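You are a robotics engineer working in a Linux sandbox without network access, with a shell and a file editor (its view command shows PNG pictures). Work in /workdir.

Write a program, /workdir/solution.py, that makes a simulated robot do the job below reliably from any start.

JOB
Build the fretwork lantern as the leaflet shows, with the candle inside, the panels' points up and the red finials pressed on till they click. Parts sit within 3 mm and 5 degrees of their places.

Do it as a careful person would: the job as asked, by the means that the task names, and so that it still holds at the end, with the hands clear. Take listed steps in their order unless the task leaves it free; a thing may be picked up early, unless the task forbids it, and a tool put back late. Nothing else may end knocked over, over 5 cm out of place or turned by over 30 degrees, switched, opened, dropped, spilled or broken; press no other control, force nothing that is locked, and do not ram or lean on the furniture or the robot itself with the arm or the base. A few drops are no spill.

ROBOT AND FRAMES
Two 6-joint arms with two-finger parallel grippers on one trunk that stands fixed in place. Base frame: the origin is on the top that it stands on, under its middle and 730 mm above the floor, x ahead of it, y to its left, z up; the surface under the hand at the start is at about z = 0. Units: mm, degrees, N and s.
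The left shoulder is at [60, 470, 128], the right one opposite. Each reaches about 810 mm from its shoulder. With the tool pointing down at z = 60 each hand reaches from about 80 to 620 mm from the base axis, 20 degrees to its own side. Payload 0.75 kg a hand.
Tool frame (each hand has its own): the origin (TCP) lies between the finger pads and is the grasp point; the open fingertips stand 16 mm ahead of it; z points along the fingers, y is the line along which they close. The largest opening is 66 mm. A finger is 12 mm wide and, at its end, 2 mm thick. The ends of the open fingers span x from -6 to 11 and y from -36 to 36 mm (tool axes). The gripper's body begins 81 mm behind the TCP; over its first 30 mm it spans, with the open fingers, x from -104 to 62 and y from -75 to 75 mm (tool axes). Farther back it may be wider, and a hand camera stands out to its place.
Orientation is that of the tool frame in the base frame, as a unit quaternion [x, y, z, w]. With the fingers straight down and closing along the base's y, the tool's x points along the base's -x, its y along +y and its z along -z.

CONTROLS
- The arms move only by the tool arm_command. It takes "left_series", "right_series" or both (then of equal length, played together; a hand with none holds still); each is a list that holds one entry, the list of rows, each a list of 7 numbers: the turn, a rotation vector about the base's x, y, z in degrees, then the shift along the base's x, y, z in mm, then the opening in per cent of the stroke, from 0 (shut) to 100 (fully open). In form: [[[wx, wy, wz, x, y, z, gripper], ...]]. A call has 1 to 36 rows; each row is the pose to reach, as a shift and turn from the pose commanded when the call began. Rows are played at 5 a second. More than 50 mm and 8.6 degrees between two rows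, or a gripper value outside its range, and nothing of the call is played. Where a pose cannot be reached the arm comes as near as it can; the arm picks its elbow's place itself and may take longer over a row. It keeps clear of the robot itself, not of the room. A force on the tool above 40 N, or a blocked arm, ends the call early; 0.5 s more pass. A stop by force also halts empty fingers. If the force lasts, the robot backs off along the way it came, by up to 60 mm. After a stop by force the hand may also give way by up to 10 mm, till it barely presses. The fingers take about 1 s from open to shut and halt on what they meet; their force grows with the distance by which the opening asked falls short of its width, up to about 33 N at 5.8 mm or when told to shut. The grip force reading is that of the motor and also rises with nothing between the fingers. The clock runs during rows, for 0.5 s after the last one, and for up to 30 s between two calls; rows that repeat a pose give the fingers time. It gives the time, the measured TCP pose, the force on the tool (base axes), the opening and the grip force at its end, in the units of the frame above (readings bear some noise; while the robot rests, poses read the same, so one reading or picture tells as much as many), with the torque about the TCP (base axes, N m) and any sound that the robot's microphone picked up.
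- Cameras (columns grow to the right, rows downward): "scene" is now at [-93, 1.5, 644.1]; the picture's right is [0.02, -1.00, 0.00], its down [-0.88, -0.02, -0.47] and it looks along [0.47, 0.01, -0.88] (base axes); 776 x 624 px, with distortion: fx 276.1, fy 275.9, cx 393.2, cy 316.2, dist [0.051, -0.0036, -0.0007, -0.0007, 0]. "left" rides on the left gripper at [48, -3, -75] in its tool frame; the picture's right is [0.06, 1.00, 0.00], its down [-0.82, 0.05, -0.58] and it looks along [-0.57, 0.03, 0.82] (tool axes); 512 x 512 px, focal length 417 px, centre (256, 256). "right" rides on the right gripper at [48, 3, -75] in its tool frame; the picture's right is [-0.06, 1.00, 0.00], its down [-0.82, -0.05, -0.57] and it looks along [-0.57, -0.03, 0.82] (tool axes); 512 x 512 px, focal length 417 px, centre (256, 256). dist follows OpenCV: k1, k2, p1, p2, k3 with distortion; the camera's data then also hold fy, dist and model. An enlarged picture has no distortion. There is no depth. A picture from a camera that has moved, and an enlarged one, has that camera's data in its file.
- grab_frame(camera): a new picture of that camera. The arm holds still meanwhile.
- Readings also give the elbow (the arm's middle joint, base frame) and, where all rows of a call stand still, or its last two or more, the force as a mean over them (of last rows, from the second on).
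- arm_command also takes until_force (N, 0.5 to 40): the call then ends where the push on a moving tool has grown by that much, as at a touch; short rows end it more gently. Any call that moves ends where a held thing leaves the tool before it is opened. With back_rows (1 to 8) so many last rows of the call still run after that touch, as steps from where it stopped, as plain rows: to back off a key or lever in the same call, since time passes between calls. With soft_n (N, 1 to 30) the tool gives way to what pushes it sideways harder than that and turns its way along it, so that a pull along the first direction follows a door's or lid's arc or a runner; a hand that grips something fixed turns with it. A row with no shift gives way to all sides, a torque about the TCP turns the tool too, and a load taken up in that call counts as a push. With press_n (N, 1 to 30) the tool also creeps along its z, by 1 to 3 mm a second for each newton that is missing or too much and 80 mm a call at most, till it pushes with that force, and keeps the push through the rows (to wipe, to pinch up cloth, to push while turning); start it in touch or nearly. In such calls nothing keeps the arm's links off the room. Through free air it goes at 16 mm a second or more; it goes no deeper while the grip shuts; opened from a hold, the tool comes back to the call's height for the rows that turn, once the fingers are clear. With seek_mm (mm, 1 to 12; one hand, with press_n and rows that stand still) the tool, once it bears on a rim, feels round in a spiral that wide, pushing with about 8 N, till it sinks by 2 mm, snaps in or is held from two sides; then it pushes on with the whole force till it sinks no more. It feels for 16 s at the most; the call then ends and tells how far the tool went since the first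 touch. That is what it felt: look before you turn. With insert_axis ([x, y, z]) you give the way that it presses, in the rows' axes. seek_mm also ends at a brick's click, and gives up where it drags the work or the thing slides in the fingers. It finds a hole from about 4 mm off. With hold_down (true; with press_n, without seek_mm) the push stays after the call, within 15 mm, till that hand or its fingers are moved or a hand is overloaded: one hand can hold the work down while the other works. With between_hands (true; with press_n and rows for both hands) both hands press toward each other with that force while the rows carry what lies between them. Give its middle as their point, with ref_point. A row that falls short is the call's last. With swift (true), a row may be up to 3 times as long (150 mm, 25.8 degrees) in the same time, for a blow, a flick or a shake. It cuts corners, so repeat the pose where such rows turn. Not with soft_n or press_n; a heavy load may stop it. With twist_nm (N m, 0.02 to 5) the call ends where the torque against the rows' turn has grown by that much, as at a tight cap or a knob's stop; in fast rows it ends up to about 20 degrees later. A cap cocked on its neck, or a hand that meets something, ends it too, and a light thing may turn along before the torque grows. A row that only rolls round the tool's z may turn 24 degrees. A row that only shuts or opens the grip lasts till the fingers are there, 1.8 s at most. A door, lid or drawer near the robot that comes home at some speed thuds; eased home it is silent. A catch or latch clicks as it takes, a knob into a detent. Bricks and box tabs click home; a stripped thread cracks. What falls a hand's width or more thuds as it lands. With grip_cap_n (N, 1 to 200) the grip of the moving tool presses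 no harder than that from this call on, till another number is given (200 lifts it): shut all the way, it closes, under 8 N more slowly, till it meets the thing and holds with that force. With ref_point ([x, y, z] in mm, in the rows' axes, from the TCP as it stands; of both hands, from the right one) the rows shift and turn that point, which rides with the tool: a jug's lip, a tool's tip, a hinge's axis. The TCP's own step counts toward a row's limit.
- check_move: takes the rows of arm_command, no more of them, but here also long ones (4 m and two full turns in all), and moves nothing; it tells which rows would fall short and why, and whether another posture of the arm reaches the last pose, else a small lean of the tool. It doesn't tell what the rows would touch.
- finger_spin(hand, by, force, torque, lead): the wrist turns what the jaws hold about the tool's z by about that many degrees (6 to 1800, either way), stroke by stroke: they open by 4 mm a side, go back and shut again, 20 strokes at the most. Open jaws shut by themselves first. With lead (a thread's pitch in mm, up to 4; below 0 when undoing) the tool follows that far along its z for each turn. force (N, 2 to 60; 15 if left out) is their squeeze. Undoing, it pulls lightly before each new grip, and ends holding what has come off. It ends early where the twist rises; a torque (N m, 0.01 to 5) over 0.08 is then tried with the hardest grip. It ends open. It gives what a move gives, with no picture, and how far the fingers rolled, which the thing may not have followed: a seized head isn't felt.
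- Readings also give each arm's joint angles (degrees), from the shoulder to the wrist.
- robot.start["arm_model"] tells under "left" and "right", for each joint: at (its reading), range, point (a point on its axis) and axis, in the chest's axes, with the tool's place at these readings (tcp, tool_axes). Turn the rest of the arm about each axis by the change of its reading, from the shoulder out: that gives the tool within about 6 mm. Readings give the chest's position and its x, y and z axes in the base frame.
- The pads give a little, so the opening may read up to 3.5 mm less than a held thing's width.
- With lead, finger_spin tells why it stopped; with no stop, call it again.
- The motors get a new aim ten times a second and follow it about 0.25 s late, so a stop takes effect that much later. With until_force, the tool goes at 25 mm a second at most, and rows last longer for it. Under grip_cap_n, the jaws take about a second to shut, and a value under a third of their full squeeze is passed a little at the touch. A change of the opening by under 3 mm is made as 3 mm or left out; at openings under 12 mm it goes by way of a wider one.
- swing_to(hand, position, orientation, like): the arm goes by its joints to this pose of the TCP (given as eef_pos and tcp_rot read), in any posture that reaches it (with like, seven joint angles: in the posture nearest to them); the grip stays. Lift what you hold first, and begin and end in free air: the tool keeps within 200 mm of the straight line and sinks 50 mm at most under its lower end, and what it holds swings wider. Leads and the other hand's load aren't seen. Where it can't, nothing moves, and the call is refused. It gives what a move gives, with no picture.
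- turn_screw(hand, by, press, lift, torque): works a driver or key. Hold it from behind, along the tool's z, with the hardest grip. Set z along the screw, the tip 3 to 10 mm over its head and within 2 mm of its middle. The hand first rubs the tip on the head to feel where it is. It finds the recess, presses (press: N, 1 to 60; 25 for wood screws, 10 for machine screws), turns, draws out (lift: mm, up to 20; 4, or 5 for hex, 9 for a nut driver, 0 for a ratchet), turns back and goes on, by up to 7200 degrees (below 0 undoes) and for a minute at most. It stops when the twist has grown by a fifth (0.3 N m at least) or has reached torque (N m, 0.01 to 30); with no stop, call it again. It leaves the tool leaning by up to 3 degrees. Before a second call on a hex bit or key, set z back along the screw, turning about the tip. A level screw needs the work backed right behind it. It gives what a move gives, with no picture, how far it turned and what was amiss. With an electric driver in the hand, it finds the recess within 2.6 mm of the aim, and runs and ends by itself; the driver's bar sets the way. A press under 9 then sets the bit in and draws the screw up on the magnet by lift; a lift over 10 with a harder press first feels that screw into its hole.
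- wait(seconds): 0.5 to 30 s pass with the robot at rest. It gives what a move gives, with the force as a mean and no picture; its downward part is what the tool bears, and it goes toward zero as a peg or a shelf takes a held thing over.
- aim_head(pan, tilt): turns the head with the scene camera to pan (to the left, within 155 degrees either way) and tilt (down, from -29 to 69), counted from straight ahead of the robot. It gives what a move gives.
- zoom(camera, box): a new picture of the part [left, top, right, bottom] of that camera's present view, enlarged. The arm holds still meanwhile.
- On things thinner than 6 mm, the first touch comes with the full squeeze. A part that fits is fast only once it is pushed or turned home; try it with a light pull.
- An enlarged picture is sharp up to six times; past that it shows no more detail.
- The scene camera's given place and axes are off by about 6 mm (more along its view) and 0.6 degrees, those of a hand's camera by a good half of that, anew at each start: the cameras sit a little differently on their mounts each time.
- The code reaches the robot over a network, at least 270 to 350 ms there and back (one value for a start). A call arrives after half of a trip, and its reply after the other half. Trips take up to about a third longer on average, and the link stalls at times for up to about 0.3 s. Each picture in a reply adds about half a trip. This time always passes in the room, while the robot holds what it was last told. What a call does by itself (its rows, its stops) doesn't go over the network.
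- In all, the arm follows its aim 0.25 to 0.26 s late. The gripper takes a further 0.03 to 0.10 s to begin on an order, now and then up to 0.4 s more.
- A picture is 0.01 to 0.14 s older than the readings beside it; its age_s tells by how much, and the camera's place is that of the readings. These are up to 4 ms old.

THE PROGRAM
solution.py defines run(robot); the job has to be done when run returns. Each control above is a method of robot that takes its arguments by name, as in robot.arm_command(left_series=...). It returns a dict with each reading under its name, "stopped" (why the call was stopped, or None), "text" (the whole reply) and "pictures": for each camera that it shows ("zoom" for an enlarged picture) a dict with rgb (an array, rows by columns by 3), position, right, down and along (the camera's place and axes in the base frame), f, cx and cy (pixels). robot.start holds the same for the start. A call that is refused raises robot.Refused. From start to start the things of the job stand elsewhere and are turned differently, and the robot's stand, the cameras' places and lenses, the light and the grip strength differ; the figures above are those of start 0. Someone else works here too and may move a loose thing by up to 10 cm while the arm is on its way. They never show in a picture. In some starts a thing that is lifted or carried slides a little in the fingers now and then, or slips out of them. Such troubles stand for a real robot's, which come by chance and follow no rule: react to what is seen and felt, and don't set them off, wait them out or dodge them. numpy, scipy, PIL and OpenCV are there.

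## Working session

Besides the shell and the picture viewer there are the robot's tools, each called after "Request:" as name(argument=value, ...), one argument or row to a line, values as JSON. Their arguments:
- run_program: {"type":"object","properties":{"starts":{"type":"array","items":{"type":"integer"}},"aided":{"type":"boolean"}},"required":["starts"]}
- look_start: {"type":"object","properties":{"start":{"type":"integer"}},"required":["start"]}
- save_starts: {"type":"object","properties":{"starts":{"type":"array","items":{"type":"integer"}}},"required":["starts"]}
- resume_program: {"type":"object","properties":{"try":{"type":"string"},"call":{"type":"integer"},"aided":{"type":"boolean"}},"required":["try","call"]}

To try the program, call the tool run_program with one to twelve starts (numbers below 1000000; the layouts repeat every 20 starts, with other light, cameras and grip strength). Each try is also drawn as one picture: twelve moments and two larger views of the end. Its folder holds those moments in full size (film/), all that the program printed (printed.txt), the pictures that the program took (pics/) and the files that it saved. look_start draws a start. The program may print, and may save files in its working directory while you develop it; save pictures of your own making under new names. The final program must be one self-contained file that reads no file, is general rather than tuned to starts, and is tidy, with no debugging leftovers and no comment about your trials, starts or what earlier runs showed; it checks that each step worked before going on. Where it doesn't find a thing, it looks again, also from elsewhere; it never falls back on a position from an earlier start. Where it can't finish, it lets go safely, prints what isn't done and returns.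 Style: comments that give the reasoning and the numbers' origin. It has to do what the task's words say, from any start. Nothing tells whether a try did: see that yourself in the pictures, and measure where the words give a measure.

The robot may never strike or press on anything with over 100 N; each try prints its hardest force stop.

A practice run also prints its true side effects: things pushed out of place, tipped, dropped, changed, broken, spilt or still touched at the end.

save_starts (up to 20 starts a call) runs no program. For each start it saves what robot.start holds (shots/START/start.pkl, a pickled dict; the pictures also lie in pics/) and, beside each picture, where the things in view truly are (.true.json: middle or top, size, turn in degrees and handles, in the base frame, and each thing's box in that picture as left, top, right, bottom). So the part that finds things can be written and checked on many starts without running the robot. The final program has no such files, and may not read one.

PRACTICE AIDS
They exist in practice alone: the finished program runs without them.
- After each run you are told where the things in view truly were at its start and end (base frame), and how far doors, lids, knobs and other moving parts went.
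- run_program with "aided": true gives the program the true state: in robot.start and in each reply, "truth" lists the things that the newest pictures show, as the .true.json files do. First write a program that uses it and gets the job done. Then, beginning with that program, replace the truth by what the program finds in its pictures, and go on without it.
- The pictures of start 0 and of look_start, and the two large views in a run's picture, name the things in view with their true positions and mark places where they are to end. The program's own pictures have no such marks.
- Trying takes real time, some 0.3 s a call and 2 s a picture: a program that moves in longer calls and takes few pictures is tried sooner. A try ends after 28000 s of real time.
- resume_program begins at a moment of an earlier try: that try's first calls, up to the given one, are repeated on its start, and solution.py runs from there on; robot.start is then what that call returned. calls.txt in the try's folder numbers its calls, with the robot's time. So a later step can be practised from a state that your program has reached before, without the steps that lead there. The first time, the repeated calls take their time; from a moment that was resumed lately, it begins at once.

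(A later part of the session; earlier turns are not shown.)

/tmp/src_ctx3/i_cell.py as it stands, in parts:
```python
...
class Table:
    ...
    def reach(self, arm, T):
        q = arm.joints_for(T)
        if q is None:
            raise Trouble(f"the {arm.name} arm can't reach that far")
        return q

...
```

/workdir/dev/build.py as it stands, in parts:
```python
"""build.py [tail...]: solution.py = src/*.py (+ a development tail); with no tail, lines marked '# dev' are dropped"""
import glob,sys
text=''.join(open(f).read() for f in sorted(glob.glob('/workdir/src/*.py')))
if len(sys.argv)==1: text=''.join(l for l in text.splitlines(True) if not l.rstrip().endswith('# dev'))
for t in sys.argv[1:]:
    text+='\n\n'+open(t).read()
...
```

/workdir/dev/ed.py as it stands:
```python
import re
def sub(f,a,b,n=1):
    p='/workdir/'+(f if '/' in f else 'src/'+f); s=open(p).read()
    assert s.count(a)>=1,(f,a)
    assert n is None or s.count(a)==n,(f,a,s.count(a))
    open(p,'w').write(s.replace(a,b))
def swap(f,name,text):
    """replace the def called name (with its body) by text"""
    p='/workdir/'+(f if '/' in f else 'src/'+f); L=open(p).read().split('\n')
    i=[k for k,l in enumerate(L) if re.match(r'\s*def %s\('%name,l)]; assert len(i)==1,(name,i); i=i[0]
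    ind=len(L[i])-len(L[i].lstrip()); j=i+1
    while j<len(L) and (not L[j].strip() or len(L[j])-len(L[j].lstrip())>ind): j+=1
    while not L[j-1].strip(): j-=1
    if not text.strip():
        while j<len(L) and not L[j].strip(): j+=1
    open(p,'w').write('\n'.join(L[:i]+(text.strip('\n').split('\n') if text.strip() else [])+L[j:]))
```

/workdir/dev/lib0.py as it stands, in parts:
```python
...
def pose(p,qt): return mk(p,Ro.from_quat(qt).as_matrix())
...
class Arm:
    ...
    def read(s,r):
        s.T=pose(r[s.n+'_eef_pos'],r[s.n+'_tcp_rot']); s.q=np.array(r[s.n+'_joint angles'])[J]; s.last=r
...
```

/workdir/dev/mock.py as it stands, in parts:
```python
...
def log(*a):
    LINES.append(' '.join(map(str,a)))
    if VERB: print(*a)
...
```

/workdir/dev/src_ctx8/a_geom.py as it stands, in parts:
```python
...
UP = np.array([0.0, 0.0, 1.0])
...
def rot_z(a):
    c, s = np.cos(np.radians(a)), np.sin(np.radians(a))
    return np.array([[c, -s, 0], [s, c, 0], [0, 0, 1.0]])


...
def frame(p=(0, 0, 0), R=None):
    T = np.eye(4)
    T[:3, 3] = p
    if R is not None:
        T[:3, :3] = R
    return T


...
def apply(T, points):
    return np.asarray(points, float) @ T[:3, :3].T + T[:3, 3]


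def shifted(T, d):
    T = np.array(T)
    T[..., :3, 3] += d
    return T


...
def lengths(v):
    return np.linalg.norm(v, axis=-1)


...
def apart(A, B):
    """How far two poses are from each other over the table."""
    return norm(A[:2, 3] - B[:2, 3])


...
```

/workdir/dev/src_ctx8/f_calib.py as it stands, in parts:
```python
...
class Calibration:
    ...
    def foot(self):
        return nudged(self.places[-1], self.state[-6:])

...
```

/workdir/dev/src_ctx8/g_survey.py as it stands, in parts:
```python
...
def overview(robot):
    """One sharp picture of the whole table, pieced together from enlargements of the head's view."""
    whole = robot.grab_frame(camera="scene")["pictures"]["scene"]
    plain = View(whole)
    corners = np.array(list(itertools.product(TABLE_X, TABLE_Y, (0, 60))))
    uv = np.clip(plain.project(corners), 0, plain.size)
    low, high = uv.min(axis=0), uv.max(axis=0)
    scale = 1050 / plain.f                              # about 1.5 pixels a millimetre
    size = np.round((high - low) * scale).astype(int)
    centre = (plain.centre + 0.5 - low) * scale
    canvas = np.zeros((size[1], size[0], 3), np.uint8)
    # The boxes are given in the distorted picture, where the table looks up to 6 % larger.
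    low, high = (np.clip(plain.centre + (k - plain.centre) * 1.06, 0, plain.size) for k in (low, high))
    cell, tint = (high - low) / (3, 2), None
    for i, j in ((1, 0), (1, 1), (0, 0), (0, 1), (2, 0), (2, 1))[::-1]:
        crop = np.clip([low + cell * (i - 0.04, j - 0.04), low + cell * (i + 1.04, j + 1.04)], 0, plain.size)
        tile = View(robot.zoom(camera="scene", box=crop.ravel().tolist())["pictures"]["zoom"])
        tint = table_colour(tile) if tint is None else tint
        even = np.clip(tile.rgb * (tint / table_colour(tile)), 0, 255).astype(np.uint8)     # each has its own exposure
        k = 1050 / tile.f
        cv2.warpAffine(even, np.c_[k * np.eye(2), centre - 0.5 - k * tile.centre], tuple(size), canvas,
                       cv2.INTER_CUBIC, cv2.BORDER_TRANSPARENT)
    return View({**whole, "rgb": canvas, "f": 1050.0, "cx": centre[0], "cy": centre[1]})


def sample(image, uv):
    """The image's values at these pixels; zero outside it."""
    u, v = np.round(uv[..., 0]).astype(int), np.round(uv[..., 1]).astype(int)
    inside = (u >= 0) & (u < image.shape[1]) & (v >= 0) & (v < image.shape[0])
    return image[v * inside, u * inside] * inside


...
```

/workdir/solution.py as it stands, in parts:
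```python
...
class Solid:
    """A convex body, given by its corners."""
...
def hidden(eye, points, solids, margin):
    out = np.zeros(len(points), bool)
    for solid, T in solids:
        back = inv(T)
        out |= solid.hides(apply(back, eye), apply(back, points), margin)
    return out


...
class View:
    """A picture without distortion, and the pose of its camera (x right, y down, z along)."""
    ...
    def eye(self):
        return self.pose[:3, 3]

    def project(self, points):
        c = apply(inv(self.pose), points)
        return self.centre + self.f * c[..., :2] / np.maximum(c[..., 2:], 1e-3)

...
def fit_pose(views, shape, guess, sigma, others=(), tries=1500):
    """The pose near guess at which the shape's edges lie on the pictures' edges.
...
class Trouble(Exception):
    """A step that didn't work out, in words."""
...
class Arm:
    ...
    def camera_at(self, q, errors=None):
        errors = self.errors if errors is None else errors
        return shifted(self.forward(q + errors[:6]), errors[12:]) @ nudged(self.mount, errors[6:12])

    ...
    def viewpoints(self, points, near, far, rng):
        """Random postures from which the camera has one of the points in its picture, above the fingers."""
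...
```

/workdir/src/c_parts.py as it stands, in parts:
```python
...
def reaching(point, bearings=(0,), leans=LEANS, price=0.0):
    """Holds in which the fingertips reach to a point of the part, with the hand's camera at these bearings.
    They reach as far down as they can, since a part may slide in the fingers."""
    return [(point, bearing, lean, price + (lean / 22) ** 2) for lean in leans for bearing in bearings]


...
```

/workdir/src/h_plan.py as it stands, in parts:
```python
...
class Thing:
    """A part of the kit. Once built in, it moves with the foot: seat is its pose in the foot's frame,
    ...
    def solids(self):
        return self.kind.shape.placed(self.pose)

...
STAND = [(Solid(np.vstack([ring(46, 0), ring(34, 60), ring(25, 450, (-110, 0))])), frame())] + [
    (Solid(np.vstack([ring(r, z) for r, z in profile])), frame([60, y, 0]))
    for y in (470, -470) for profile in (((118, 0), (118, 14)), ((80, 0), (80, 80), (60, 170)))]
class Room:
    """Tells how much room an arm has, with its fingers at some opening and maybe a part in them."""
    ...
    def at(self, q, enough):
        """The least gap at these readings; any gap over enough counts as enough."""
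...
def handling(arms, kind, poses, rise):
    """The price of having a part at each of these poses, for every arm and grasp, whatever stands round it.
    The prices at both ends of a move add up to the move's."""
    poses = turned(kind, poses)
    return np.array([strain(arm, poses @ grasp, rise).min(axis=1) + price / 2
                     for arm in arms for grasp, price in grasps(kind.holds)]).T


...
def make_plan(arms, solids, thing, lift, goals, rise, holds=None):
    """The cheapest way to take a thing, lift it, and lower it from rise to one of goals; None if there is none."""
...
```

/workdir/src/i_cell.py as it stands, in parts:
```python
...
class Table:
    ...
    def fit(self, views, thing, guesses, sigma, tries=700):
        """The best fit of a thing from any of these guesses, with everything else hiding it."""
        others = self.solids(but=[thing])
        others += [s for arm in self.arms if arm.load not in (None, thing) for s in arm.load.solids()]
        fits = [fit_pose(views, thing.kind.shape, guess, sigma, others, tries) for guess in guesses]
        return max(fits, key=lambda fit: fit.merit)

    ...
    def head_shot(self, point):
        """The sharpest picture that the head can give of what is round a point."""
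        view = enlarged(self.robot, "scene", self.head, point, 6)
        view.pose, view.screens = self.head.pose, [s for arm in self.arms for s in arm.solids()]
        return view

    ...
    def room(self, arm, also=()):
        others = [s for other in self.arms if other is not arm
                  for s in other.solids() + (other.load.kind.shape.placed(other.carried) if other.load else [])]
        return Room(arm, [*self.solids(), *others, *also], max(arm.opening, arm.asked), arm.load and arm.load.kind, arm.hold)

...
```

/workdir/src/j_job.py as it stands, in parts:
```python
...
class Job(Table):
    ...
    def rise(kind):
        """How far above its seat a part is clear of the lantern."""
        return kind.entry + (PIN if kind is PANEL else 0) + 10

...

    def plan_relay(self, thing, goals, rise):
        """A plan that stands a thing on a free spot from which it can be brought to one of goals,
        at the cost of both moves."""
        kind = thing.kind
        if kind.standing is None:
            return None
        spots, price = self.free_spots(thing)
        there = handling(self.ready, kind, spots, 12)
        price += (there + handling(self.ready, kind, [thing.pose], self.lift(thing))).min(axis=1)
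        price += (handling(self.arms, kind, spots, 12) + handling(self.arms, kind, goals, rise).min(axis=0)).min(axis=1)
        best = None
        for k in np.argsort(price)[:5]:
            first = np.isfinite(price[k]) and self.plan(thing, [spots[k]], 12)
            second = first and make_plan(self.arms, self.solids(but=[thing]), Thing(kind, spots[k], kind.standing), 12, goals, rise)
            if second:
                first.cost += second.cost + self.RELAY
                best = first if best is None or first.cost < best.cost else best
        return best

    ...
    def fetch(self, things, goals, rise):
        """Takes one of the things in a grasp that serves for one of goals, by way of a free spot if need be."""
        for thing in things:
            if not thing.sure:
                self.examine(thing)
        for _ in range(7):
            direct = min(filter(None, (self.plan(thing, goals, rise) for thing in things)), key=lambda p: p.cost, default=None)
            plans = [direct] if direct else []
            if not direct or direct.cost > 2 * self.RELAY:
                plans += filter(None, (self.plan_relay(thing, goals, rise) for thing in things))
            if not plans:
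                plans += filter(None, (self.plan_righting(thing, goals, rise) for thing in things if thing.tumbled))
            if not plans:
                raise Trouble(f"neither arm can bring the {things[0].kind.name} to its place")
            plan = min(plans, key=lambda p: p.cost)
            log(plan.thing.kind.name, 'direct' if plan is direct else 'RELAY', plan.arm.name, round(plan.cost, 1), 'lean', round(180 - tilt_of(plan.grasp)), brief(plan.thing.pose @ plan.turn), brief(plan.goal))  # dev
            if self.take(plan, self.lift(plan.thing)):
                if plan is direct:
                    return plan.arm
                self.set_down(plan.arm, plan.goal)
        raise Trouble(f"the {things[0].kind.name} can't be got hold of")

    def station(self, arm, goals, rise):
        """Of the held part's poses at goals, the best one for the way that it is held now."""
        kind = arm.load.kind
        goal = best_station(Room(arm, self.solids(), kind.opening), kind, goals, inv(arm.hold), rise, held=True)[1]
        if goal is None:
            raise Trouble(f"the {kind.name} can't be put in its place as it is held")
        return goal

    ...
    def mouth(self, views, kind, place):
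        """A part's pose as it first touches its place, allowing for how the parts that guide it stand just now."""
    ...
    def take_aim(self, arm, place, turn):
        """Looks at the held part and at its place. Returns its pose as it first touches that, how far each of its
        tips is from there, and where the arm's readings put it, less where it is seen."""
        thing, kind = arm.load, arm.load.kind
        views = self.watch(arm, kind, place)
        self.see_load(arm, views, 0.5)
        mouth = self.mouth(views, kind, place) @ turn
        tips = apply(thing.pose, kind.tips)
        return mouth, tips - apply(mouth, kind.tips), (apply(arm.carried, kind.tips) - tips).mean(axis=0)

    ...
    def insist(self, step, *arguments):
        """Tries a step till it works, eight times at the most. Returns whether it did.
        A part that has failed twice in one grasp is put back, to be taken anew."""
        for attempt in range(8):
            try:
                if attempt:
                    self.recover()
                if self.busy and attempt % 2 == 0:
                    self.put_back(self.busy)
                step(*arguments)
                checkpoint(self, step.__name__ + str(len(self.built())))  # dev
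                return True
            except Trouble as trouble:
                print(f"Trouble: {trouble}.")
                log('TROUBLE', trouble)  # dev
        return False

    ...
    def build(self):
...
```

```bash
cd /workdir && python3 dev/build.py >/dev/null && sed -n 1,16p src/a_geom.py && for f in src/*.py; do awk -v f=$f 'length($0)>120 && $0 !~ /# dev$/ {print f": "$0}' $f; done; sed -n 1,20p src/g_survey.py; sed -n 44,170p src/g_survey.py
```

```text
import itertools

import cv2
import numpy as np
from scipy.sparse.csgraph import dijkstra
from scipy.spatial import ConvexHull
from scipy.spatial.transform import Rotation

# ----------------------------------------------------------------------------
# Geometry. Poses are 4x4 matrices; lengths are mm and angles degrees.
# ----------------------------------------------------------------------------
UP = np.array([0.0, 0.0, 1.0])


def rot_x(a):
    c, s = np.cos(np.radians(a)), np.sin(np.radians(a))
src/c_parts.py:              + reaching((-15, 0, 82.0), leans=(-20, -30, -38), price=0.5) + reaching((-4, 0, 72.0), leans=[10], price=0.5),
src/c_parts.py:             rests=[Rest(FLAT, 0, [0]), Rest(rot_y(131), 29.5, TWELFTHS, 1.5, 3.0)],       # upset, it lies on knob and rim
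src/f_calib.py:         return 0.5 * np.linalg.slogdet(np.eye(6) + np.linalg.solve(self.REST + self.SIGHT, J @ self.covariance @ J.T))[1]
src/g_survey.py:     _, labels, stats, middles = cv2.connectedComponentsWithStats(cv2.morphologyEx(white, cv2.MORPH_CLOSE, np.ones((25, 25))))
src/g_survey.py:     return [(Solid([(x, y, z) for x, z in ((-8, 0), (110, 285), (280, 0)) for y in (reach.min() - 8, reach.max() + 8)]), T)]
src/h_plan.py:         drawn = a + (b - a) * rng.uniform(-0.1, 1.1, (90, 1)).clip(0, 1) + rng.normal(size=(90, 6)) * (9, 10, 12, 0, 10, 0)
src/h_plan.py:         over = np.stack([waist - 68, 48 - elbow, abs(roll) - 80, 30 - bend, bend - 112, abs(spin) - 140, 195 - palm], axis=-1)
src/i_cell.py:         return STAND + self.leaflet + self.racks + [s for thing in self.things if thing not in but for s in thing.solids()]
src/i_cell.py:                 thing.tried = next((old.tried for old in self.lost if old.kind is kind and apart(old.pose, pose) < 15), [])
src/i_cell.py:             guesses.sort(key=lambda T: -sum(sample(image, view.project(apply(T, core[kind]))).sum() for kind, image in likeness))
src/i_cell.py:         return Room(arm, [*self.solids(), *others, *also], max(arm.opening, arm.asked), arm.load and arm.load.kind, arm.hold)
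src/i_cell.py:                       if hidden(arm.camera_at(q)[:3, 3], marks, solids, 3.0).sum() < 2 and room.at(q, 45.0) >= 45.0][:35]
src/i_cell.py:         """Puts a thing's pose right from a hand's picture, in which it may also turn up elsewhere or in another rest."""
src/j_job.py:         sites = [frame([x, y, 0], rot_z(a)) for x in range(130, 350, 15) for y in range(-150, 200, 15) for a in range(0, 90, 15)]
src/j_job.py:                 direct = [(there + here - here.min()).min(axis=1) if np.isfinite(here.min()) else relayed for here in sources]
src/j_job.py:         free = (room > 15) & ((thing is self.foot) | (lengths(spots[:, :3, 3] - site[:3, 3]) > self.ELBOW_ROOM + kind.radius + 10))
src/j_job.py:             second = first and make_plan(self.arms, self.solids(but=[thing]), Thing(kind, spots[k], kind.standing), 12, goals, rise)
src/j_job.py:                 onward = (handling(self.arms, kind, poses, 12) + handling(self.arms, kind, goals, rise).min(axis=0)).min(axis=1)
src/j_job.py:             direct = min(filter(None, (self.plan(thing, goals, rise) for thing in things)), key=lambda p: p.cost, default=None)
src/j_job.py:             plan = thing and self.plan_relay(thing, [shifted(self.site @ seat, thing.kind.proud * UP) for seat in thing.kind.seats], self.rise(thing.kind))
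src/j_job.py:         choice = sorted(other.viewpoints([shifted(mouth, -0.5 * kind.entry * UP)[:3, 3]], 280, 440, self.rng)[:200], key=price)
src/j_job.py:         fits = [fit_pose([view], lantern, self.foot.pose, [0.7, 0.7, 0.5, 0.1, 0.1, 0.15], others, tries=400) for view in views]
src/j_job.py:                 thing.pose = self.fit([self.head_shot(thing.pose[:3, 3])], thing, [thing.pose], [2, 2, 5, 3, 3, 2], 2500).pose


# ----------------------------------------------------------------------------
# Finding things anywhere on the table: colour proposes, and the fit of the edges decides.
# ----------------------------------------------------------------------------
TABLE_X, TABLE_Y = (-170.0, 620.0), (-500.0, 500.0)     # all that either arm can reach, and a little more


def table_grid(step):
    x, y = np.meshgrid(np.arange(*TABLE_X, step), np.arange(*TABLE_Y, step), indexing="ij")
    return np.stack([x, y, np.zeros_like(x)], axis=-1)


def table_colour(view):
    """The table is the greenest large thing in any picture of it."""
    pixels = view.smooth[::6, ::6].reshape(-1, 3)
    green = pixels[:, 1] / (pixels[:, 0] + pixels[:, 2] + 30)
    return np.median(pixels[green >= np.percentile(green, 70)], axis=0)




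def sample(image, uv):
    """The image's values at these pixels; zero outside it."""
    u, v = np.round(uv[..., 0]).astype(int), np.round(uv[..., 1]).astype(int)
    inside = (u >= 0) & (u < image.shape[1]) & (v >= 0) & (v < image.shape[0])
    return image[v * inside, u * inside] * inside


class Search:
    """Looks for parts in one picture."""

    def __init__(self, view, solids, floors=()):
        """solids hide what is behind them. floors are flat things, on which parts may have landed."""
        self.view, self.solids = view, []
        red, green, blue = cv2.split(np.log((view.smooth + 8) / (table_colour(view) + 8)).astype(np.float32))
        self.tone = np.dstack([red - green, blue - green, red])
        self.open = np.ones(view.rgb.shape[:2], np.uint8)       # where nothing known is seen
        self.explain([s for s in solids if not any(s[0] is floor for floor, _ in floors)])
        self.solids, self.floors = list(solids), list(floors)
        self.ground = table = table_grid(4.0).reshape(-1, 3)
        for floor, T in floors:
            middle = apply(T, floor.corners)[:, 2].mean()
            over = table[floor.distance(apply(inv(T), table + middle * UP)) < 0]
            self.ground = np.vstack([self.ground, over + (middle + np.ptp(floor.corners[:, 2]) / 2) * UP])

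    def explain(self, solids):
        self.solids += solids
        for solid, T in solids:
            corners = apply(T, solid.corners)
            if (apply(inv(self.view.pose), corners)[:, 2] > 5).all():
                cv2.fillConvexPoly(self.open, cv2.convexHull(np.round(self.view.project(corners)).astype(np.int32)), 0)

    def likeness(self, kind):
        spread = np.float32([0.08, 0.1, 0.45]) + np.float32([0.12, 0.12, 0]) * np.abs(kind.tone)
        likeness = np.exp(-0.5 * (((self.tone - kind.tone) / spread) ** 2).sum(axis=2))
        if kind in (CUP, COWL):         # brass may mirror the lamp
            likeness[self.view.smooth[..., :2].min(axis=2) > 240] = 0.6
        return likeness

    def proposals(self, kind, rest, likeness, count):
        """Poses for count parts, resting as rest, at which the points of the core show the part's colour."""
        core = apply(rest.pose, kind.core)
        middle = core.mean(axis=0) * (1, 1, 0)
        grid = self.ground[self.ground[:, 2] == 0] if rest.rack else self.ground
        near = cv2.dilate((likeness > 0.4).astype(np.uint8), np.ones((7, 7)))
        grid = grid[np.mean([sample(near, self.view.project(grid + p - middle)) for p in core], axis=0) > 0.15]
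        if not len(grid):
            return
        marks = np.array([sample(likeness, self.view.project(grid[:, None] + (core - middle) @ rot_z(yaw).T)).mean(1)
                          for yaw in rest.yaws])
        for _ in range((count + 1) * (2 + len(rest.yaws))):
            k, i = np.unravel_index(marks.argmax(), marks.shape)
            if marks[k, i] < 0.3:
                return
            yield frame(grid[i], rot_z(rest.yaws[k])) @ shifted(rest.pose, -middle)
            marks[k, lengths(grid - grid[i]) < 18] = 0

    def refine(self, kind, rest, guess):
        rack = [(rest.rack, guess)] if rest.rack else []
        return fit_pose([self.view], kind.shape, guess, rest.sigma, self.solids + rack, tries=500)

    def is_free(self, kind, T):
        core = apply(T, kind.core)
        return all((solid.distance(apply(inv(P), core)) < 0).mean() < 0.15 for solid, P in self.solids)

    def leans(self, kind, T):
        """Whether there is anything for the part to lean on."""
        cloud = apply(T, kind.cloud)
        return any(solid.distance(apply(inv(P), cloud)).min() < 6 for solid, P in self.solids + self.floors)

    def along_rack(self, racked, count):
        """Up to count more panels in the slots, about 52 mm apart, beside those at the poses racked.
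        A panel that the camera sees edge-on shows too little colour to be proposed."""
        rest, found = PANEL.rests[0], []
        while len(found) < count:
            known = racked + [pose for pose, _ in found]
            slots = [upright(T) @ frame([0, step, rest.pose[2, 3] - T[2, 3]]) for T in known for step in (-52, 52)]
            fits = [self.refine(PANEL, rest, T) for T in slots if all(apart(T, other) > 25 for other in known)]
            fit = max(fits, key=lambda fit: fit.merit, default=None)
            if fit is None or fit.support < 0.75:
                break
            found.append((fit.pose, rest))
            self.explain(PANEL.shape.placed(fit.pose))
        return found

    def find(self, kind, count, rests, racked=()):
        """The pose and the rest of up to count parts of this kind. Each one found hides what is behind it."""
        likeness, found = self.likeness(kind), []
        for least in (0.85, 0.7):
            if kind is PANEL:
                found += self.along_rack([*racked, *(pose for pose, rest in found if rest.rack)], count - len(found))
            if len(found) == count:
                break
            unexplained = np.where(self.open, likeness, np.float32(0.25))
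            fits = [(self.refine(kind, rest, guess), rest)
                    for rest in rests for guess in self.proposals(kind, rest, unexplained, count)]
            # A leaning pose is so free that it always fits a little better.
            fits = [(fit, rest) for fit, rest in fits if rest in kind.rests or self.leans(kind, fit.pose)]
            fits.sort(key=lambda pair: -pair[0].merit * (1.0 if pair[1] in kind.rests else 0.85))
            for fit, rest in fits:
                uv = self.view.project(apply(fit.pose, kind.core))
                shown = sample(self.open, uv) > 0
                if (len(found) < count and fit.support > least and shown.mean() > 0.35
                        and sample(likeness, uv[shown]).mean() > 0.3 and self.is_free(kind, fit.pose)):
                    found.append((fit.pose, rest))
                    self.explain(kind.shape.placed(fit.pose))
        return found


def find_leaflet(view):
    """The leaflet is the one large white thing on the table: a card 430 wide that leans back from its lower edge."""
    white = ((view.smooth / table_colour(view)).min(axis=2) > 1.22).astype(np.uint8)
    white = cv2.morphologyEx(white, cv2.MORPH_OPEN, np.ones((4, 4)))
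    _, labels, stats, middles = cv2.connectedComponentsWithStats(cv2.morphologyEx(white, cv2.MORPH_CLOSE, np.ones((25, 25))))
    on_table = np.abs(view.on_level(middles[1:], 0.0)[:, 1]) < TABLE_Y[1]
    if not on_table.any() or stats[1:, cv2.CC_STAT_AREA][on_table].max() < 8000:
        return []
    chosen = 1 + np.argmax(stats[1:, cv2.CC_STAT_AREA] * on_table)
    hull = view.on_level(cv2.convexHull(cv2.findNonZero((labels == chosen).astype(np.uint8)))[:, 0], 0.0)
    hull = cv2.approxPolyDP(hull[:, None, :2].astype(np.float32), 6.0, True)[:, 0]
    a, b = min(((a, b) for a, b in zip(hull, np.roll(hull, 1, axis=0)) if norm(a - b) > 0.4 * lengths(hull - a).max()),
               key=lambda side: norm(side[0] + side[1]))
    along = unit(a - b) * np.sign(a[1] - b[1])
    T = frame([*a, 0], rot_z(np.degrees(np.arctan2(-along[0], along[1]))))
    reach = (hull[hull[:, 0] < max(a[0], b[0]) + 40] - a) @ along
    return [(Solid([(x, y, z) for x, z in ((-8, 0), (110, 285), (280, 0)) for y in (reach.min() - 8, reach.max() + 8)]), T)]
```

```bash
cd /workdir && cat > /tmp/e2.py <<'EOF'
exec(open('/workdir/dev/ed.py').read())
sub('a_geom.py','import itertools\n','''"""Builds the fretwork lantern in the leaflet's order: cup, candle, posts, panels, roof, finials, cowl.

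The parts have about half a millimetre of play, and the arms are ten times less true than that. So:
- Every part is found by fitting the edges of its model to the pictures.
- The foot serves as the target with which both arms and the head's camera are calibrated.
- Each part is looked at before it is gripped, in the fingers, as it touches its place, and after it is let go of.
- A step that fails raises Trouble. The robot then looks where everything is, and tries the step again.
"""
import itertools
''')
sub('c_parts.py','''             + reaching((-15, 0, 82.0), leans=(-20, -30, -38), price=0.5) + reaching((-4, 0, 72.0), leans=[10], price=0.5),''',
'''             + reaching((-15, 0, 82.0), leans=(-20, -30, -38), price=0.5)
             + reaching((-4, 0, 72.0), leans=[10], price=0.5),''')
sub('c_parts.py','''TWELFTHS, 1.5, 3.0)],       # upset, it lies on knob and rim''','''TWELFTHS, 1.5, 3.0)],      # upset, on knob and rim''')
sub('f_calib.py','''        return 0.5 * np.linalg.slogdet(np.eye(6) + np.linalg.solve(self.REST + self.SIGHT, J @ self.covariance @ J.T))[1]''',
'''        news = np.linalg.solve(self.REST + self.SIGHT, J @ self.covariance @ J.T)
        return 0.5 * np.linalg.slogdet(np.eye(6) + news)[1]''')
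sub('g_survey.py','''    white = cv2.morphologyEx(white, cv2.MORPH_OPEN, np.ones((4, 4)))
    _, labels, stats, middles = cv2.connectedComponentsWithStats(cv2.morphologyEx(white, cv2.MORPH_CLOSE, np.ones((25, 25))))''',
'''    for how, size in ((cv2.MORPH_OPEN, 4), (cv2.MORPH_CLOSE, 25)):      # specks go, and the print is filled in
        white = cv2.morphologyEx(white, how, np.ones((size, size)))
    _, labels, stats, middles = cv2.connectedComponentsWithStats(white)''')
sub('g_survey.py','''    return [(Solid([(x, y, z) for x, z in ((-8, 0), (110, 285), (280, 0)) for y in (reach.min() - 8, reach.max() + 8)]), T)]''',
'''    ends = (reach.min() - 8, reach.max() + 8)
    return [(Solid([(x, y, z) for x, z in ((-8, 0), (110, 285), (280, 0)) for y in ends]), T)]''')
sub('g_survey.py','''    return View({**whole, "rgb": canvas, "f": 1050.0, "cx": centre[0], "cy": centre[1]})
''','''    return View({**whole, "rgb": canvas, "f": 1050.0, "cx": centre[0], "cy": centre[1]})
''')
sub('h_plan.py','''        drawn = a + (b - a) * rng.uniform(-0.1, 1.1, (90, 1)).clip(0, 1) + rng.normal(size=(90, 6)) * (9, 10, 12, 0, 10, 0)
''','''        drawn = a + (b - a) * rng.uniform(-0.1, 1.1, (90, 1)).clip(0, 1)
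        drawn += rng.normal(size=(90, 6)) * (9, 10, 12, 0, 10, 0)
''')
sub('h_plan.py','''        over = np.stack([waist - 68, 48 - elbow, abs(roll) - 80, 30 - bend, bend - 112, abs(spin) - 140, 195 - palm], axis=-1)
        price = np.maximum(over, 0) ** 2 @ (1 / np.array([30, 168, 600, 144, 120, 300, 144]))
''','''        # Each term is how far a comfortable value is passed, over what costs one.
        over = [(waist - 68) / 5.5, (48 - elbow) / 13, (abs(roll) - 80) / 24.5, (30 - bend) / 12, (bend - 112) / 11,
                (abs(spin) - 140) / 17.5, (195 - palm) / 12]
        price = (np.maximum(over, 0) ** 2).sum(axis=0)
''')
sub('i_cell.py','''        return STAND + self.leaflet + self.racks + [s for thing in self.things if thing not in but for s in thing.solids()]''',
'''        parts = [s for thing in self.things if thing not in but for s in thing.solids()]
        return STAND + self.leaflet + self.racks + parts''')
sub('i_cell.py','''                thing.tried = next((old.tried for old in self.lost if old.kind is kind and apart(old.pose, pose) < 15), [])
''','''                thing.tried = [way for old in self.lost if old.kind is kind and apart(old.pose, pose) < 15
                               for way in old.tried]
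''')
sub('i_cell.py','''            guesses.sort(key=lambda T: -sum(sample(image, view.project(apply(T, core[kind]))).sum() for kind, image in likeness))''',
'''            guesses.sort(key=lambda T: -sum(sample(image, view.project(apply(T, core[kind]))).sum()
                                            for kind, image in likeness))''')
sub('i_cell.py','''        return Room(arm, [*self.solids(), *others, *also], max(arm.opening, arm.asked), arm.load and arm.load.kind, arm.hold)''',
'''        opening = max(arm.opening, arm.asked)
        return Room(arm, [*self.solids(), *others, *also], opening, arm.load and arm.load.kind, arm.hold)''')
sub('i_cell.py','''                      if hidden(arm.camera_at(q)[:3, 3], marks, solids, 3.0).sum() < 2 and room.at(q, 45.0) >= 45.0][:35]
            q = max(choice, key''','''                      if hidden(arm.camera_at(q)[:3, 3], marks, solids, 3.0).sum() < 2 and room.at(q, 45.0) >= 45.0]
            q = max(choice[:35], key''')
sub('i_cell.py','''"""Puts a thing's pose right from a hand's picture, in which it may also turn up elsewhere or in another rest."""''',
'''"""Puts a thing's pose right from a hand's picture, in which it may also turn up elsewhere or upset."""''')
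sub('j_job.py','''        sites = [frame([x, y, 0], rot_z(a)) for x in range(130, 350, 15) for y in range(-150, 200, 15) for a in range(0, 90, 15)]''',
'''        sites = [frame([x, y, 0], rot_z(a)) for x in range(130, 350, 15) for y in range(-150, 200, 15)
                 for a in range(0, 90, 15)]''')
sub('j_job.py','''                direct = [(there + here - here.min()).min(axis=1) if np.isfinite(here.min()) else relayed for here in sources]''',
'''                direct = [(there + here - here.min()).min(axis=1) if np.isfinite(here.min()) else relayed
                          for here in sources]''')
sub('j_job.py','''        free = (room > 15) & ((thing is self.foot) | (lengths(spots[:, :3, 3] - site[:3, 3]) > self.ELBOW_ROOM + kind.radius + 10))
''','''        far = lengths(spots[:, :3, 3] - site[:3, 3]) > self.ELBOW_ROOM + kind.radius + 10
        free = (room > 15) & (far | (thing is self.foot))
''')
sub('j_job.py','''            second = first and make_plan(self.arms, self.solids(but=[thing]), Thing(kind, spots[k], kind.standing), 12, goals, rise)''',
'''            stood = Thing(kind, spots[k], kind.standing)
            second = first and make_plan(self.arms, self.solids(but=[thing]), stood, 12, goals, rise)''')
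sub('j_job.py','''        price += (handling(self.arms, kind, spots, 12) + handling(self.arms, kind, goals, rise).min(axis=0)).min(axis=1)
''','''        price += self.onward(kind, spots, goals, rise)
''')
sub('j_job.py','''                onward = (handling(self.arms, kind, poses, 12) + handling(self.arms, kind, goals, rise).min(axis=0)).min(axis=1)
''','''                onward = self.onward(kind, poses, goals, rise)
''')
sub('j_job.py','''    def plan_relay(self''','''    def onward(self, kind, poses, goals, rise):
        """The price of bringing a part from each of these poses to one of goals."""
        return (handling(self.arms, kind, poses, 12) + handling(self.arms, kind, goals, rise).min(axis=0)).min(axis=1)

    def plan_relay(self''')
sub('j_job.py','''            direct = min(filter(None, (self.plan(thing, goals, rise) for thing in things)), key=lambda p: p.cost, default=None)
            plans = [direct] if direct else []
            if not direct or direct.cost > 2 * self.RELAY:
''','''            direct = list(filter(None, (self.plan(thing, goals, rise) for thing in things)))
            plans = direct.copy()
            if all(plan.cost > 2 * self.RELAY for plan in direct):
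''')
sub('j_job.py',"'direct' if plan is direct else","'direct' if plan in direct else")
sub('j_job.py',"                if plan is direct:","                if plan in direct:")
sub('j_job.py','''            plan = thing and self.plan_relay(thing, [shifted(self.site @ seat, thing.kind.proud * UP) for seat in thing.kind.seats], self.rise(thing.kind))
            if not plan:
''','''            if thing is None:
                return
            goals = shifted(self.site @ thing.kind.seats, thing.kind.proud * UP)
            plan = self.plan_relay(thing, goals, self.rise(thing.kind))
            if plan is None:
''')
sub('j_job.py','''        choice = sorted(other.viewpoints([shifted(mouth, -0.5 * kind.entry * UP)[:3, 3]], 280, 440, self.rng)[:200], key=price)
        choice = [q for q in choice[:40] if np.isfinite(price(q)) and room.at(q, 50.0) >= 50.0]
''','''        choice = other.viewpoints([mouth[:3, 3] - 0.5 * kind.entry * UP], 280, 440, self.rng)[:200]
        choice = [q for q in sorted(choice, key=price)[:40] if np.isfinite(price(q)) and room.at(q, 50.0) >= 50.0]
''')
sub('j_job.py','''        fits = [fit_pose([view], lantern, self.foot.pose, [0.7, 0.7, 0.5, 0.1, 0.1, 0.15], others, tries=400) for view in views]
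''','''        sigma = [0.7, 0.7, 0.5, 0.1, 0.1, 0.15]
        fits = [fit_pose([view], lantern, self.foot.pose, sigma, others, tries=400) for view in views]
''')
sub('j_job.py','''                thing.pose = self.fit([self.head_shot(thing.pose[:3, 3])], thing, [thing.pose], [2, 2, 5, 3, 3, 2], 2500).pose
''','''                view = self.head_shot(thing.pose[:3, 3])
                thing.pose = self.fit([view], thing, [thing.pose], [2, 2, 5, 3, 3, 2], 2500).pose
''')
sub('j_job.py','''            except Trouble as trouble:
                print(f"Trouble: {trouble}.")
                log('TROUBLE', trouble)  # dev
''','''            except (Trouble, self.robot.Refused, ValueError) as trouble:    # the last from a fit with nothing to go on
                print(f"Trouble: {trouble}.")
                log('TROUBLE', trouble if isinstance(trouble, Trouble) else __import__('traceback').format_exc())  # dev
''')
EOF
python3 /tmp/e2.py && python3 - <<'EOF'
import re,glob
for f in glob.glob('/workdir/src/*.py'):
    s=open(f).read(); t=re.sub(r'\n{4,}','\n\n\n',s)
    if t!=s: open(f,'w').write(t); print(f)
EOF
python3 dev/build.py && python3 dev/lint.py -a; grep -n "^$" solution.py | awk -F: 'NR>2 && $1==p+1 && p==q+1 {print "3 blank at",$1} {q=p;p=$1}'; grep -n "def shifted" -A6 src/a_geom.py; OMP_NUM_THREADS=1 python3 dev/mock.py 5 11 | cut -c1-250
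```

```text
2254 lines
attribute? 135 hull.equations
attribute? 136 hull.simplices
attribute? 135 hull.equations
unused: []
idle in enter {'thing'}
long: []
3 blank at 275
3 blank at 669
62:def shifted(T, d):
63-    T = np.array(T)
64-    T[..., :3, 3] += d
65-    return T
66-
67-
68-def nudged(T, d):
5 site [295, 0, 0, 60] 16.3 foot [108, 209, 0, 134] 3/23s   
     fin+R:5.0/10 fin+R:5.0/0 fooL:1.1/20 cupR:0.0/0 canR:0.3/0 posL:0.2/10 posL:0.0/0 posL:0.2/0 posL:1.2/20 panL:0.7/0 panL:0.5/10 panL:2.3/20 panL:5.3/38 rooR:0.1/0 finR:1.2/20 finR:1.2/20 finR:0.3/0 cowR:0.9/20 
     -1.77 30; -1.66 31; -1.81 23; -1.58 35;
11 site [145, 195, 0, 75] 14.6 foot [419, -57, 0, -92] 3/31s   
     fooL:1.7/20 cupL:0.3/10 canL:5.5/45 posL:0.3/10 posL:1.6/20 posL:0.2/0 posL:0.1/0 panL:3.2/30 panL:0.9/20 panL:0.3/10 panL:0.3/10 roo*R:9.8/0 rooL:3.2/10 finL:1.2/20 fin*R:6.1/0 finL:1.5/20 finR:3.1/30 cowR:6.7/51 
     -1.55 28; -1.69 31; -1.32 16; -1.7 24;
```

```bash
cd /workdir && python3 - <<'EOF'
exec(open('/workdir/dev/ed.py').read())
sub('j_job.py','''        thing, kind = arm.load, arm.load.kind
        middle, bias, planned''','''        kind = arm.load.kind
        thing = arm.load  # dev
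        middle, bias, planned''')
sub('dev/build.py',"for t in sys.argv[1:]:","text=re.sub(r'\\n{4,}','\\n\\n\\n',text)\nfor t in sys.argv[1:]:")
sub('dev/build.py',"import glob,sys","import glob,sys,re")
EOF
python3 dev/build.py && python3 dev/lint.py -a && python3 dev/build.py dev/common.py dev/t_run.py && python3 dev/lint.py
```

```text
2252 lines
attribute? 135 hull.equations
attribute? 136 hull.simplices
attribute? 135 hull.equations
unused: []
long: []
2354 lines
attribute? 135 hull.equations
attribute? 136 hull.simplices
attribute? 2284 s.__dict__
attribute? 2241 self.__dict__
attribute? 135 hull.equations
attribute? 2221 __import__('traceback').format_exc
attribute? 2312 open('/workdir/dev/resume.txt').read
```

Request:
run_program(
  starts=[79,71],
)

```text
start 79: the program ran to its end; ended at 1672 s after 707 calls; force stops 0; side effects: none; picture: runs/041_start79/film.png
truly, at the start (base frame, mm): lantern foot middle [52.0, 224.0, 11.0], turned -52.0 degrees; grooved post middle [223.0, 286.0, 75.0], turned 0.0 degrees; fretwork panel middle [353.0, 272.0, 56.0], turned 0.0 degrees; grooved post middle [223.0, 232.0, 75.0], turned 90.0 degrees; fretwork panel middle [353.0, 218.0, 56.0], turned 0.0 degrees; grooved post middle [223.0, 178.0, 75.0], turned -90.0 degrees; fretwork panel middle [353.0, 168.0, 56.0], turned 0.0 degrees; grooved post middle [223.0, 124.0, 75.0], turned 0.0 degrees; fretwork panel middle [353.0, 118.0, 56.0], turned 0.0 degrees; brass candle cup middle [146.0, -179.0, 7.0], turned -38.0 degrees; votive candle middle [368.0, 27.0, 20.0], turned 7.0 degrees; lantern roof middle [405.0, -176.0, 16.0], turned -89.0 degrees; brass cowl middle [255.0, -340.0, 20.0], turned 111.0 degrees; wooden finial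 middle [233.0, -101.0, 12.0], turned 58.0 degrees; wooden finial middle [381.0, -77.0, 12.0], turned 130.0 degrees; wooden finial middle [288.0, 43.0, 12.0], turned 124.0 degrees
truly, at the end (base frame, mm): lantern foot middle [300.0, 3.0, 11.0], turned -30.0 degrees; grooved post middle [316.0, -60.0, 77.0], turned -120.0 degrees; fretwork panel middle [340.0, -21.0, 74.0], turned 60.0 degrees; grooved post middle [237.0, -14.0, 77.0], turned 150.0 degrees; fretwork panel middle [260.0, 25.0, 74.0], turned -120.0 degrees; grooved post middle [283.0, 66.0, 77.0], turned 60.0 degrees; fretwork panel middle [277.0, -38.0, 74.0], turned 150.0 degrees; lantern roof middle [299.0, 3.0, 132.0], turned -30.0 degrees; brass cowl middle [300.0, 3.0, 150.0], turned 141.0 degrees; wooden finial middle [236.0, -14.0, 149.0], turned 74.0 degrees; wooden finial middle [363.0, 20.0, 149.0], turned 36.0 degrees; wooden finial middle [283.0, 66.0, 149.0], turned 18.0 degrees; wooden finial middle [316.0, -60.0, 149.0], turned -74.0 degrees; sliding fretwork lid middle [106.0, 740.0, 22.0], turned -90.0 degrees
Trouble: the finial isn't where it was.
Trouble: the left arm was stopped: stopped in row 6 (left hand): the held thing left the tool; the commanded pose is now the measured one.
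Trouble: the finial isn't where it was.
Trouble: the right arm was stopped: stopped in row 13 (right hand): the held thing left the tool; the commanded pose is now the measured one.
The lantern is built.

start 71: the program ran to its end; ended at 1374 s after 631 calls; force stops 0; side effects: none; picture: runs/041_start71/film.png
truly, at the start (base frame, mm): lantern foot middle [419.0, -57.0, 11.0], turned -92.0 degrees; grooved post middle [273.0, 236.0, 75.0], turned 0.0 degrees; fretwork panel middle [403.0, 222.0, 56.0], turned 0.0 degrees; grooved post middle [273.0, 182.0, 75.0], turned 90.0 degrees; fretwork panel middle [403.0, 168.0, 56.0], turned 0.0 degrees; grooved post middle [273.0, 128.0, 75.0], turned -90.0 degrees; fretwork panel middle [403.0, 118.0, 56.0], turned 0.0 degrees; grooved post middle [273.0, 74.0, 75.0], turned 0.0 degrees; fretwork panel middle [403.0, 68.0, 56.0], turned 0.0 degrees; brass candle cup middle [247.0, -23.0, 7.0], turned 142.0 degrees; votive candle middle [228.0, -223.0, 20.0], turned -68.0 degrees; lantern roof middle [448.0, -255.0, 17.0], turned -90.0 degrees; brass cowl middle [40.0, -187.0, 20.0], turned 37.0 degrees; wooden finial middle [396.0, -350.0, 12.0], turned 55.0 degrees; wooden finial middle [248.0, -130.0, 12.0], turned -13.0 degrees; wooden finial middle [325.0, -399.0, 12.0], turned -145.0 degrees
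truly, at the end (base frame, mm): lantern foot middle [169.0, 188.0, 11.0], turned -106.0 degrees; grooved post middle [226.0, 220.0, 77.0], turned -16.0 degrees; fretwork panel middle [126.0, 200.0, 74.0], turned 74.0 degrees; grooved post middle [113.0, 156.0, 77.0], turned 164.0 degrees; fretwork panel middle [157.0, 144.0, 74.0], turned -16.0 degrees; grooved post middle [201.0, 131.0, 77.0], turned -106.0 degrees; grooved post middle [138.0, 244.0, 77.0], turned 74.0 degrees; votive candle middle [169.0, 188.0, 40.0], turned -57.0 degrees; lantern roof middle [169.0, 187.0, 132.0], turned -106.0 degrees; brass cowl middle [170.0, 188.0, 150.0], turned -38.0 degrees; wooden finial middle [226.0, 220.0, 149.0], turned 175.0 degrees; wooden finial middle [138.0, 244.0, 149.0], turned 2.0 degrees; wooden finial middle [201.0, 131.0, 149.0], turned -175.0 degrees; wooden finial middle [113.0, 156.0, 149.0], turned -122.0 degrees; sliding fretwork lid middle [156.0, 690.0, 22.0], turned -90.0 degrees
Trouble: the lantern isn't where it was.
The lantern is built.
```

```bash
cd /workdir && grep -n -B6 -A3 "TROUBLE" runs/041_start79/log.txt | grep -v "settle\|guides\|checkpoint" | sed -E 's/^[0-9]+[-:]//; s/ +/ /g; s/\[ /[/g' | cut -c1-170; echo; grep -n -B12 -A3 "TROUBLE" runs/041_start71/log.txt | grep -v "settle\|checkpoint" | sed -E 's/^[0-9]+[-:]//; s/ +/ /g; s/\[ /[/g' | cut -c1-170
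```

```text
62 175 hold [0.34 -0.93 -0.79 -0.07 0.07 0.01] 20.7
68 192 seen 0.94 [0.74 -0.1 -1.17 0.07 -0.41 -0. ]
68 192 finial ASIDE left 6.6 lean 20 [227.7, -104.2, -0.3, -0.6, -0.3, 45.0] [190.0, -120.0, 0.0, 0.0, 0.0, 45.0]
70 202 seen 0.0 [0. 0. 0. 0. 0. 0.]
70 202 TROUBLE the finial isn't where it was
80 212 found finial 0 [183.8, -19.0, -0.1, -0.1, 1.0, -0.0]
80 212 finial ASIDE left 5.4 lean 0 [282.7, 39.8, -0.2, 0.1, 0.4, -75.0] [150.0, 300.0, 0.0, -0.0, -0.0, -165.0]
82 233 seen 0.98 [1.15 -0.55 -2.35 0.05 -0.06 -0. ]
--
94 260 finial ASIDE left 6.5 lean 20 [183.8, -19.0, -0.1, -0.1, 1.0, -0.0] [190.0, -120.0, 0.0, 0.0, 0.0, 45.0]
97 274 refound finial 0 [185.1, -19.7, -2.9, -0.1, -0.3, -0.0]
104 291 hold [1.14 -0.71 0.46 -0.33 0.2 0.05] 20.7
105 294 ! arm_command stopped in row 6 (left hand): the held thing left the tool; the commanded pose is now the measured one ['stopped in row 6 (left hand): the held thin
105 294 TROUBLE the left arm was stopped: stopped in row 6 (left hand): the held thing left the tool; the commanded pose is now the measured one
118 308 found finial 0 [182.7, -19.5, -0.3, -0.1, -0.1, 0.0]
118 308 finial ASIDE left 6.7 lean 20 [182.7, -19.5, -0.3, 0.2, -0.2, -150.0] [190.0, -120.0, 0.0, -0.0, -0.0, -135.0]
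120 331 TROUBLE the finial isn't where it was
130 348 found finial 0 [182.7, -19.4, -0.3, -0.1, -0.1, 0.0]
130 348 finial ASIDE left 7.0 lean 30 [182.7, -19.4, -0.3, -0.1, -0.1, -15.0] [210.0, -140.0, 0.0, 0.0, 0.0, 60.0]
132 370 refound finial 0 [182.9, -19.7, -2.6, 0.2, 0.1, 0.0]
--
188 528 cup direct right 0.3 lean 10 [140.7, -181.7, -0.4, 0.2, 0.1, 15.0] [297.7, 2.7, 18.5, -0.0, -0.0, 15.3]
190 533 seen 1.0 [3.98 0.32 -0.18 -0.11 -0.01 0. ]
197 547 hold [-0.05 -0.14 -0.25 0.31 -0.97 0.02] 44.4
198 552 ! arm_command stopped in row 13 (right hand): the held thing left the tool; the commanded pose is now the measured one ['stopped in row 13 (right hand): the held 
198 552 TROUBLE the right arm was stopped: stopped in row 13 (right hand): the held thing left the tool; the commanded pose is now the measured one
211 565 found cup 0 [259.1, -27.5, 21.2, 0.2, 0.3, -0.0]
213 581 refound cup 0 [258.3, -26.9, 21.1, 0.5, -0.2, -0.0]
213 581 cup direct right 0.0 lean 0 [258.3, -26.9, 21.1, 0.3, -0.5, 75.0] [297.7, 2.7, 18.5, -0.0, 0.0, 60.3]

113 292 candle direct left 6.3 lean 45 [232.0, -222.4, -0.3, -0.2, -0.2, 75.0] [162.4, 191.5, 20.2, 0.0, 0.0, 89.6]
115 301 seen 0.96 [-0.11 -0.05 1.57 -0.28 0.38 -0. ]
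122 313 hold [3.04 -0.38 -2.56 0.1 0.23 -0.13] 36.0
125 322 guides [-0.32 -0.72]
125 322 aim 0 miss [3.86 -1.58 14.6 ] turn [-0.47 -0.88 0.35] reg [0.17 0.37 -0.24]
131 332 guides [-0.26 -0.78]
131 332 try 1 miss [0.57 -0.99 -4.02] -4.0 turn [0.18 0.1 0.04] F [0.4, 0.2, -1.0] reg [0.07 0.42 0.04]
132 337 lower 0 3.0 [0.61 -1.57 -0.26 -0.41 0.26 0.21] [0.5, -1.2, 2.3]
136 341 TROUBLE the lantern isn't where it was
146 351 lantern moved [7.59 -1.43 -0.06 -0.03 -0.07 -0.18]
148 351 left at 0.94 106 [-0.23 0.48 -0.16 -0.02 0.26 -0. ] 2
```

```bash
cd /workdir && grep -E "^(120|97|132) " runs/041_start79/fits.txt | cut -c1-130 | sed -E 's/ +/ /g' | head -20; python3 - <<'EOF'
import cv2,numpy as np
R='/workdir/runs/041_start79/'
cv2.imwrite('/tmp/v.png',np.hstack([cv2.resize(cv2.imread(R+'fit/%04d.jpg'%n),(512,512)) for n in (97,120) ]))
EOF
```

```text
97 finial 1.00 97:69/69 moved [-0.92 0.34 -2.88 -0.05 -0.34 -0. ] sd [0.28 0.27 0.46 0.99 0.99 0.1 ]
97 finial 0.42 97:38/92 moved [ 0.22 0.35 -0.18 -0. 0.29 0.31] sd [0.11 0.43 0.68 1. 0.96 1.75]
97 finial 0.41 97:37/89 moved [ 5.56 -0.68 -0.24 -0.03 -0.33 -4.29] sd [0.15 0.53 0.67 1. 0.96 2.2 ]
97 finial 0.40 97:36/92 moved [ 0.81 -1.56 -0.39 -0.15 0.23 2.56] sd [0.27 0.4 0.67 0.99 0.98 1.88]
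97 finial 0.41 97:36/87 moved [ 4.61 2.59 -0.47 0.23 -0.33 4.44] sd [0.34 0.45 0.67 0.99 0.98 2.22]
97 finial 0.44 97:38/89 moved [ 1.42 -0.66 -0.27 -0.17 -0.31 1.45] sd [0.28 0.46 0.67 0.99 0.97 2.13]
97 finial 0.40 97:37/93 moved [-3.71 1.34 -0.26 0.14 0.26 1.81] sd [0.24 0.4 0.67 0.99 0.97 1.82]
97 finial 0.40 97:35/88 moved [-1.17 -2.36 -0.57 -0.36 0. -0.08] sd [0.52 0.13 0.67 0.97 1. 2.1 ]
97 finial 0.39 97:34/88 moved [-0.69 2.98 -0.53 0.44 -0.01 -1.84] sd [0.52 0.12 0.67 0.97 1. 2.12]
97 finial 0.38 97:33/89 moved [-2.01 -2.02 -0.5 -0.37 0.21 1.67] sd [0.44 0.28 0.67 0.97 0.99 2.07]
97 finial 0.42 97:36/89 moved [ 0.2 2.66 -0.49 0.37 -0.21 0.04] sd [0.46 0.28 0.67 0.97 0.99 2.12]
97 finial 0.43 97:37/88 moved [ 1.63 -1.01 -0.29 -0.32 -0.23 6.69] sd [0.44 0.3 0.67 0.97 0.99 2.11]
97 finial 0.40 97:36/92 moved [-3.51 2.04 -0.3 0.25 0.18 5.04] sd [0.39 0.3 0.67 0.98 0.99 1.95]
97 finial 0.36 97:31/124 moved [ 0.54 -0.72 0.05 -0.04 0.06 -0. ] sd [0.12 0.13 0.64 0.96 0.97 0.1 ]
97 finial 0.95 97:78/99 moved [ -1.67 -1.93 -9.89 -15.98 1.12 2.88] sd [ 0.3 0.47 0.62 1.96 5.19 20.37]
97 finial 1.00 97:89/89 moved [ -1.68 4.25 -10. 22.76 1.16 -3.73] sd [ 0.33 0.39 0.56 1.93 3.25 21.74]
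97 finial 1.00 97:89/89 moved [-4.79 3.08 -9.99 16.74 19.02 -3.9 ] sd [ 0.36 0.36 0.55 1.69 2.42 22.17]
97 finial 0.87 97:69/100 moved [ 3.83 -0.13 -9.38 4.65 -7.34 5.08] sd [ 0.48 0.79 0.69 5.28 6.56 17.43]
97 finial 0.94 97:76/98 moved [ 0.09 -0.84 -9.22 -9.84 -9.82 0.11] sd [ 0.38 0.42 0.62 4.33 4.2 19.89]
97 finial 0.96 97:75/89 moved [-4.93 0.29 -9.54 -0.16 22.87 -0.41] sd [ 0.58 0.33 0.59 2.98 2.57 21.94]
```

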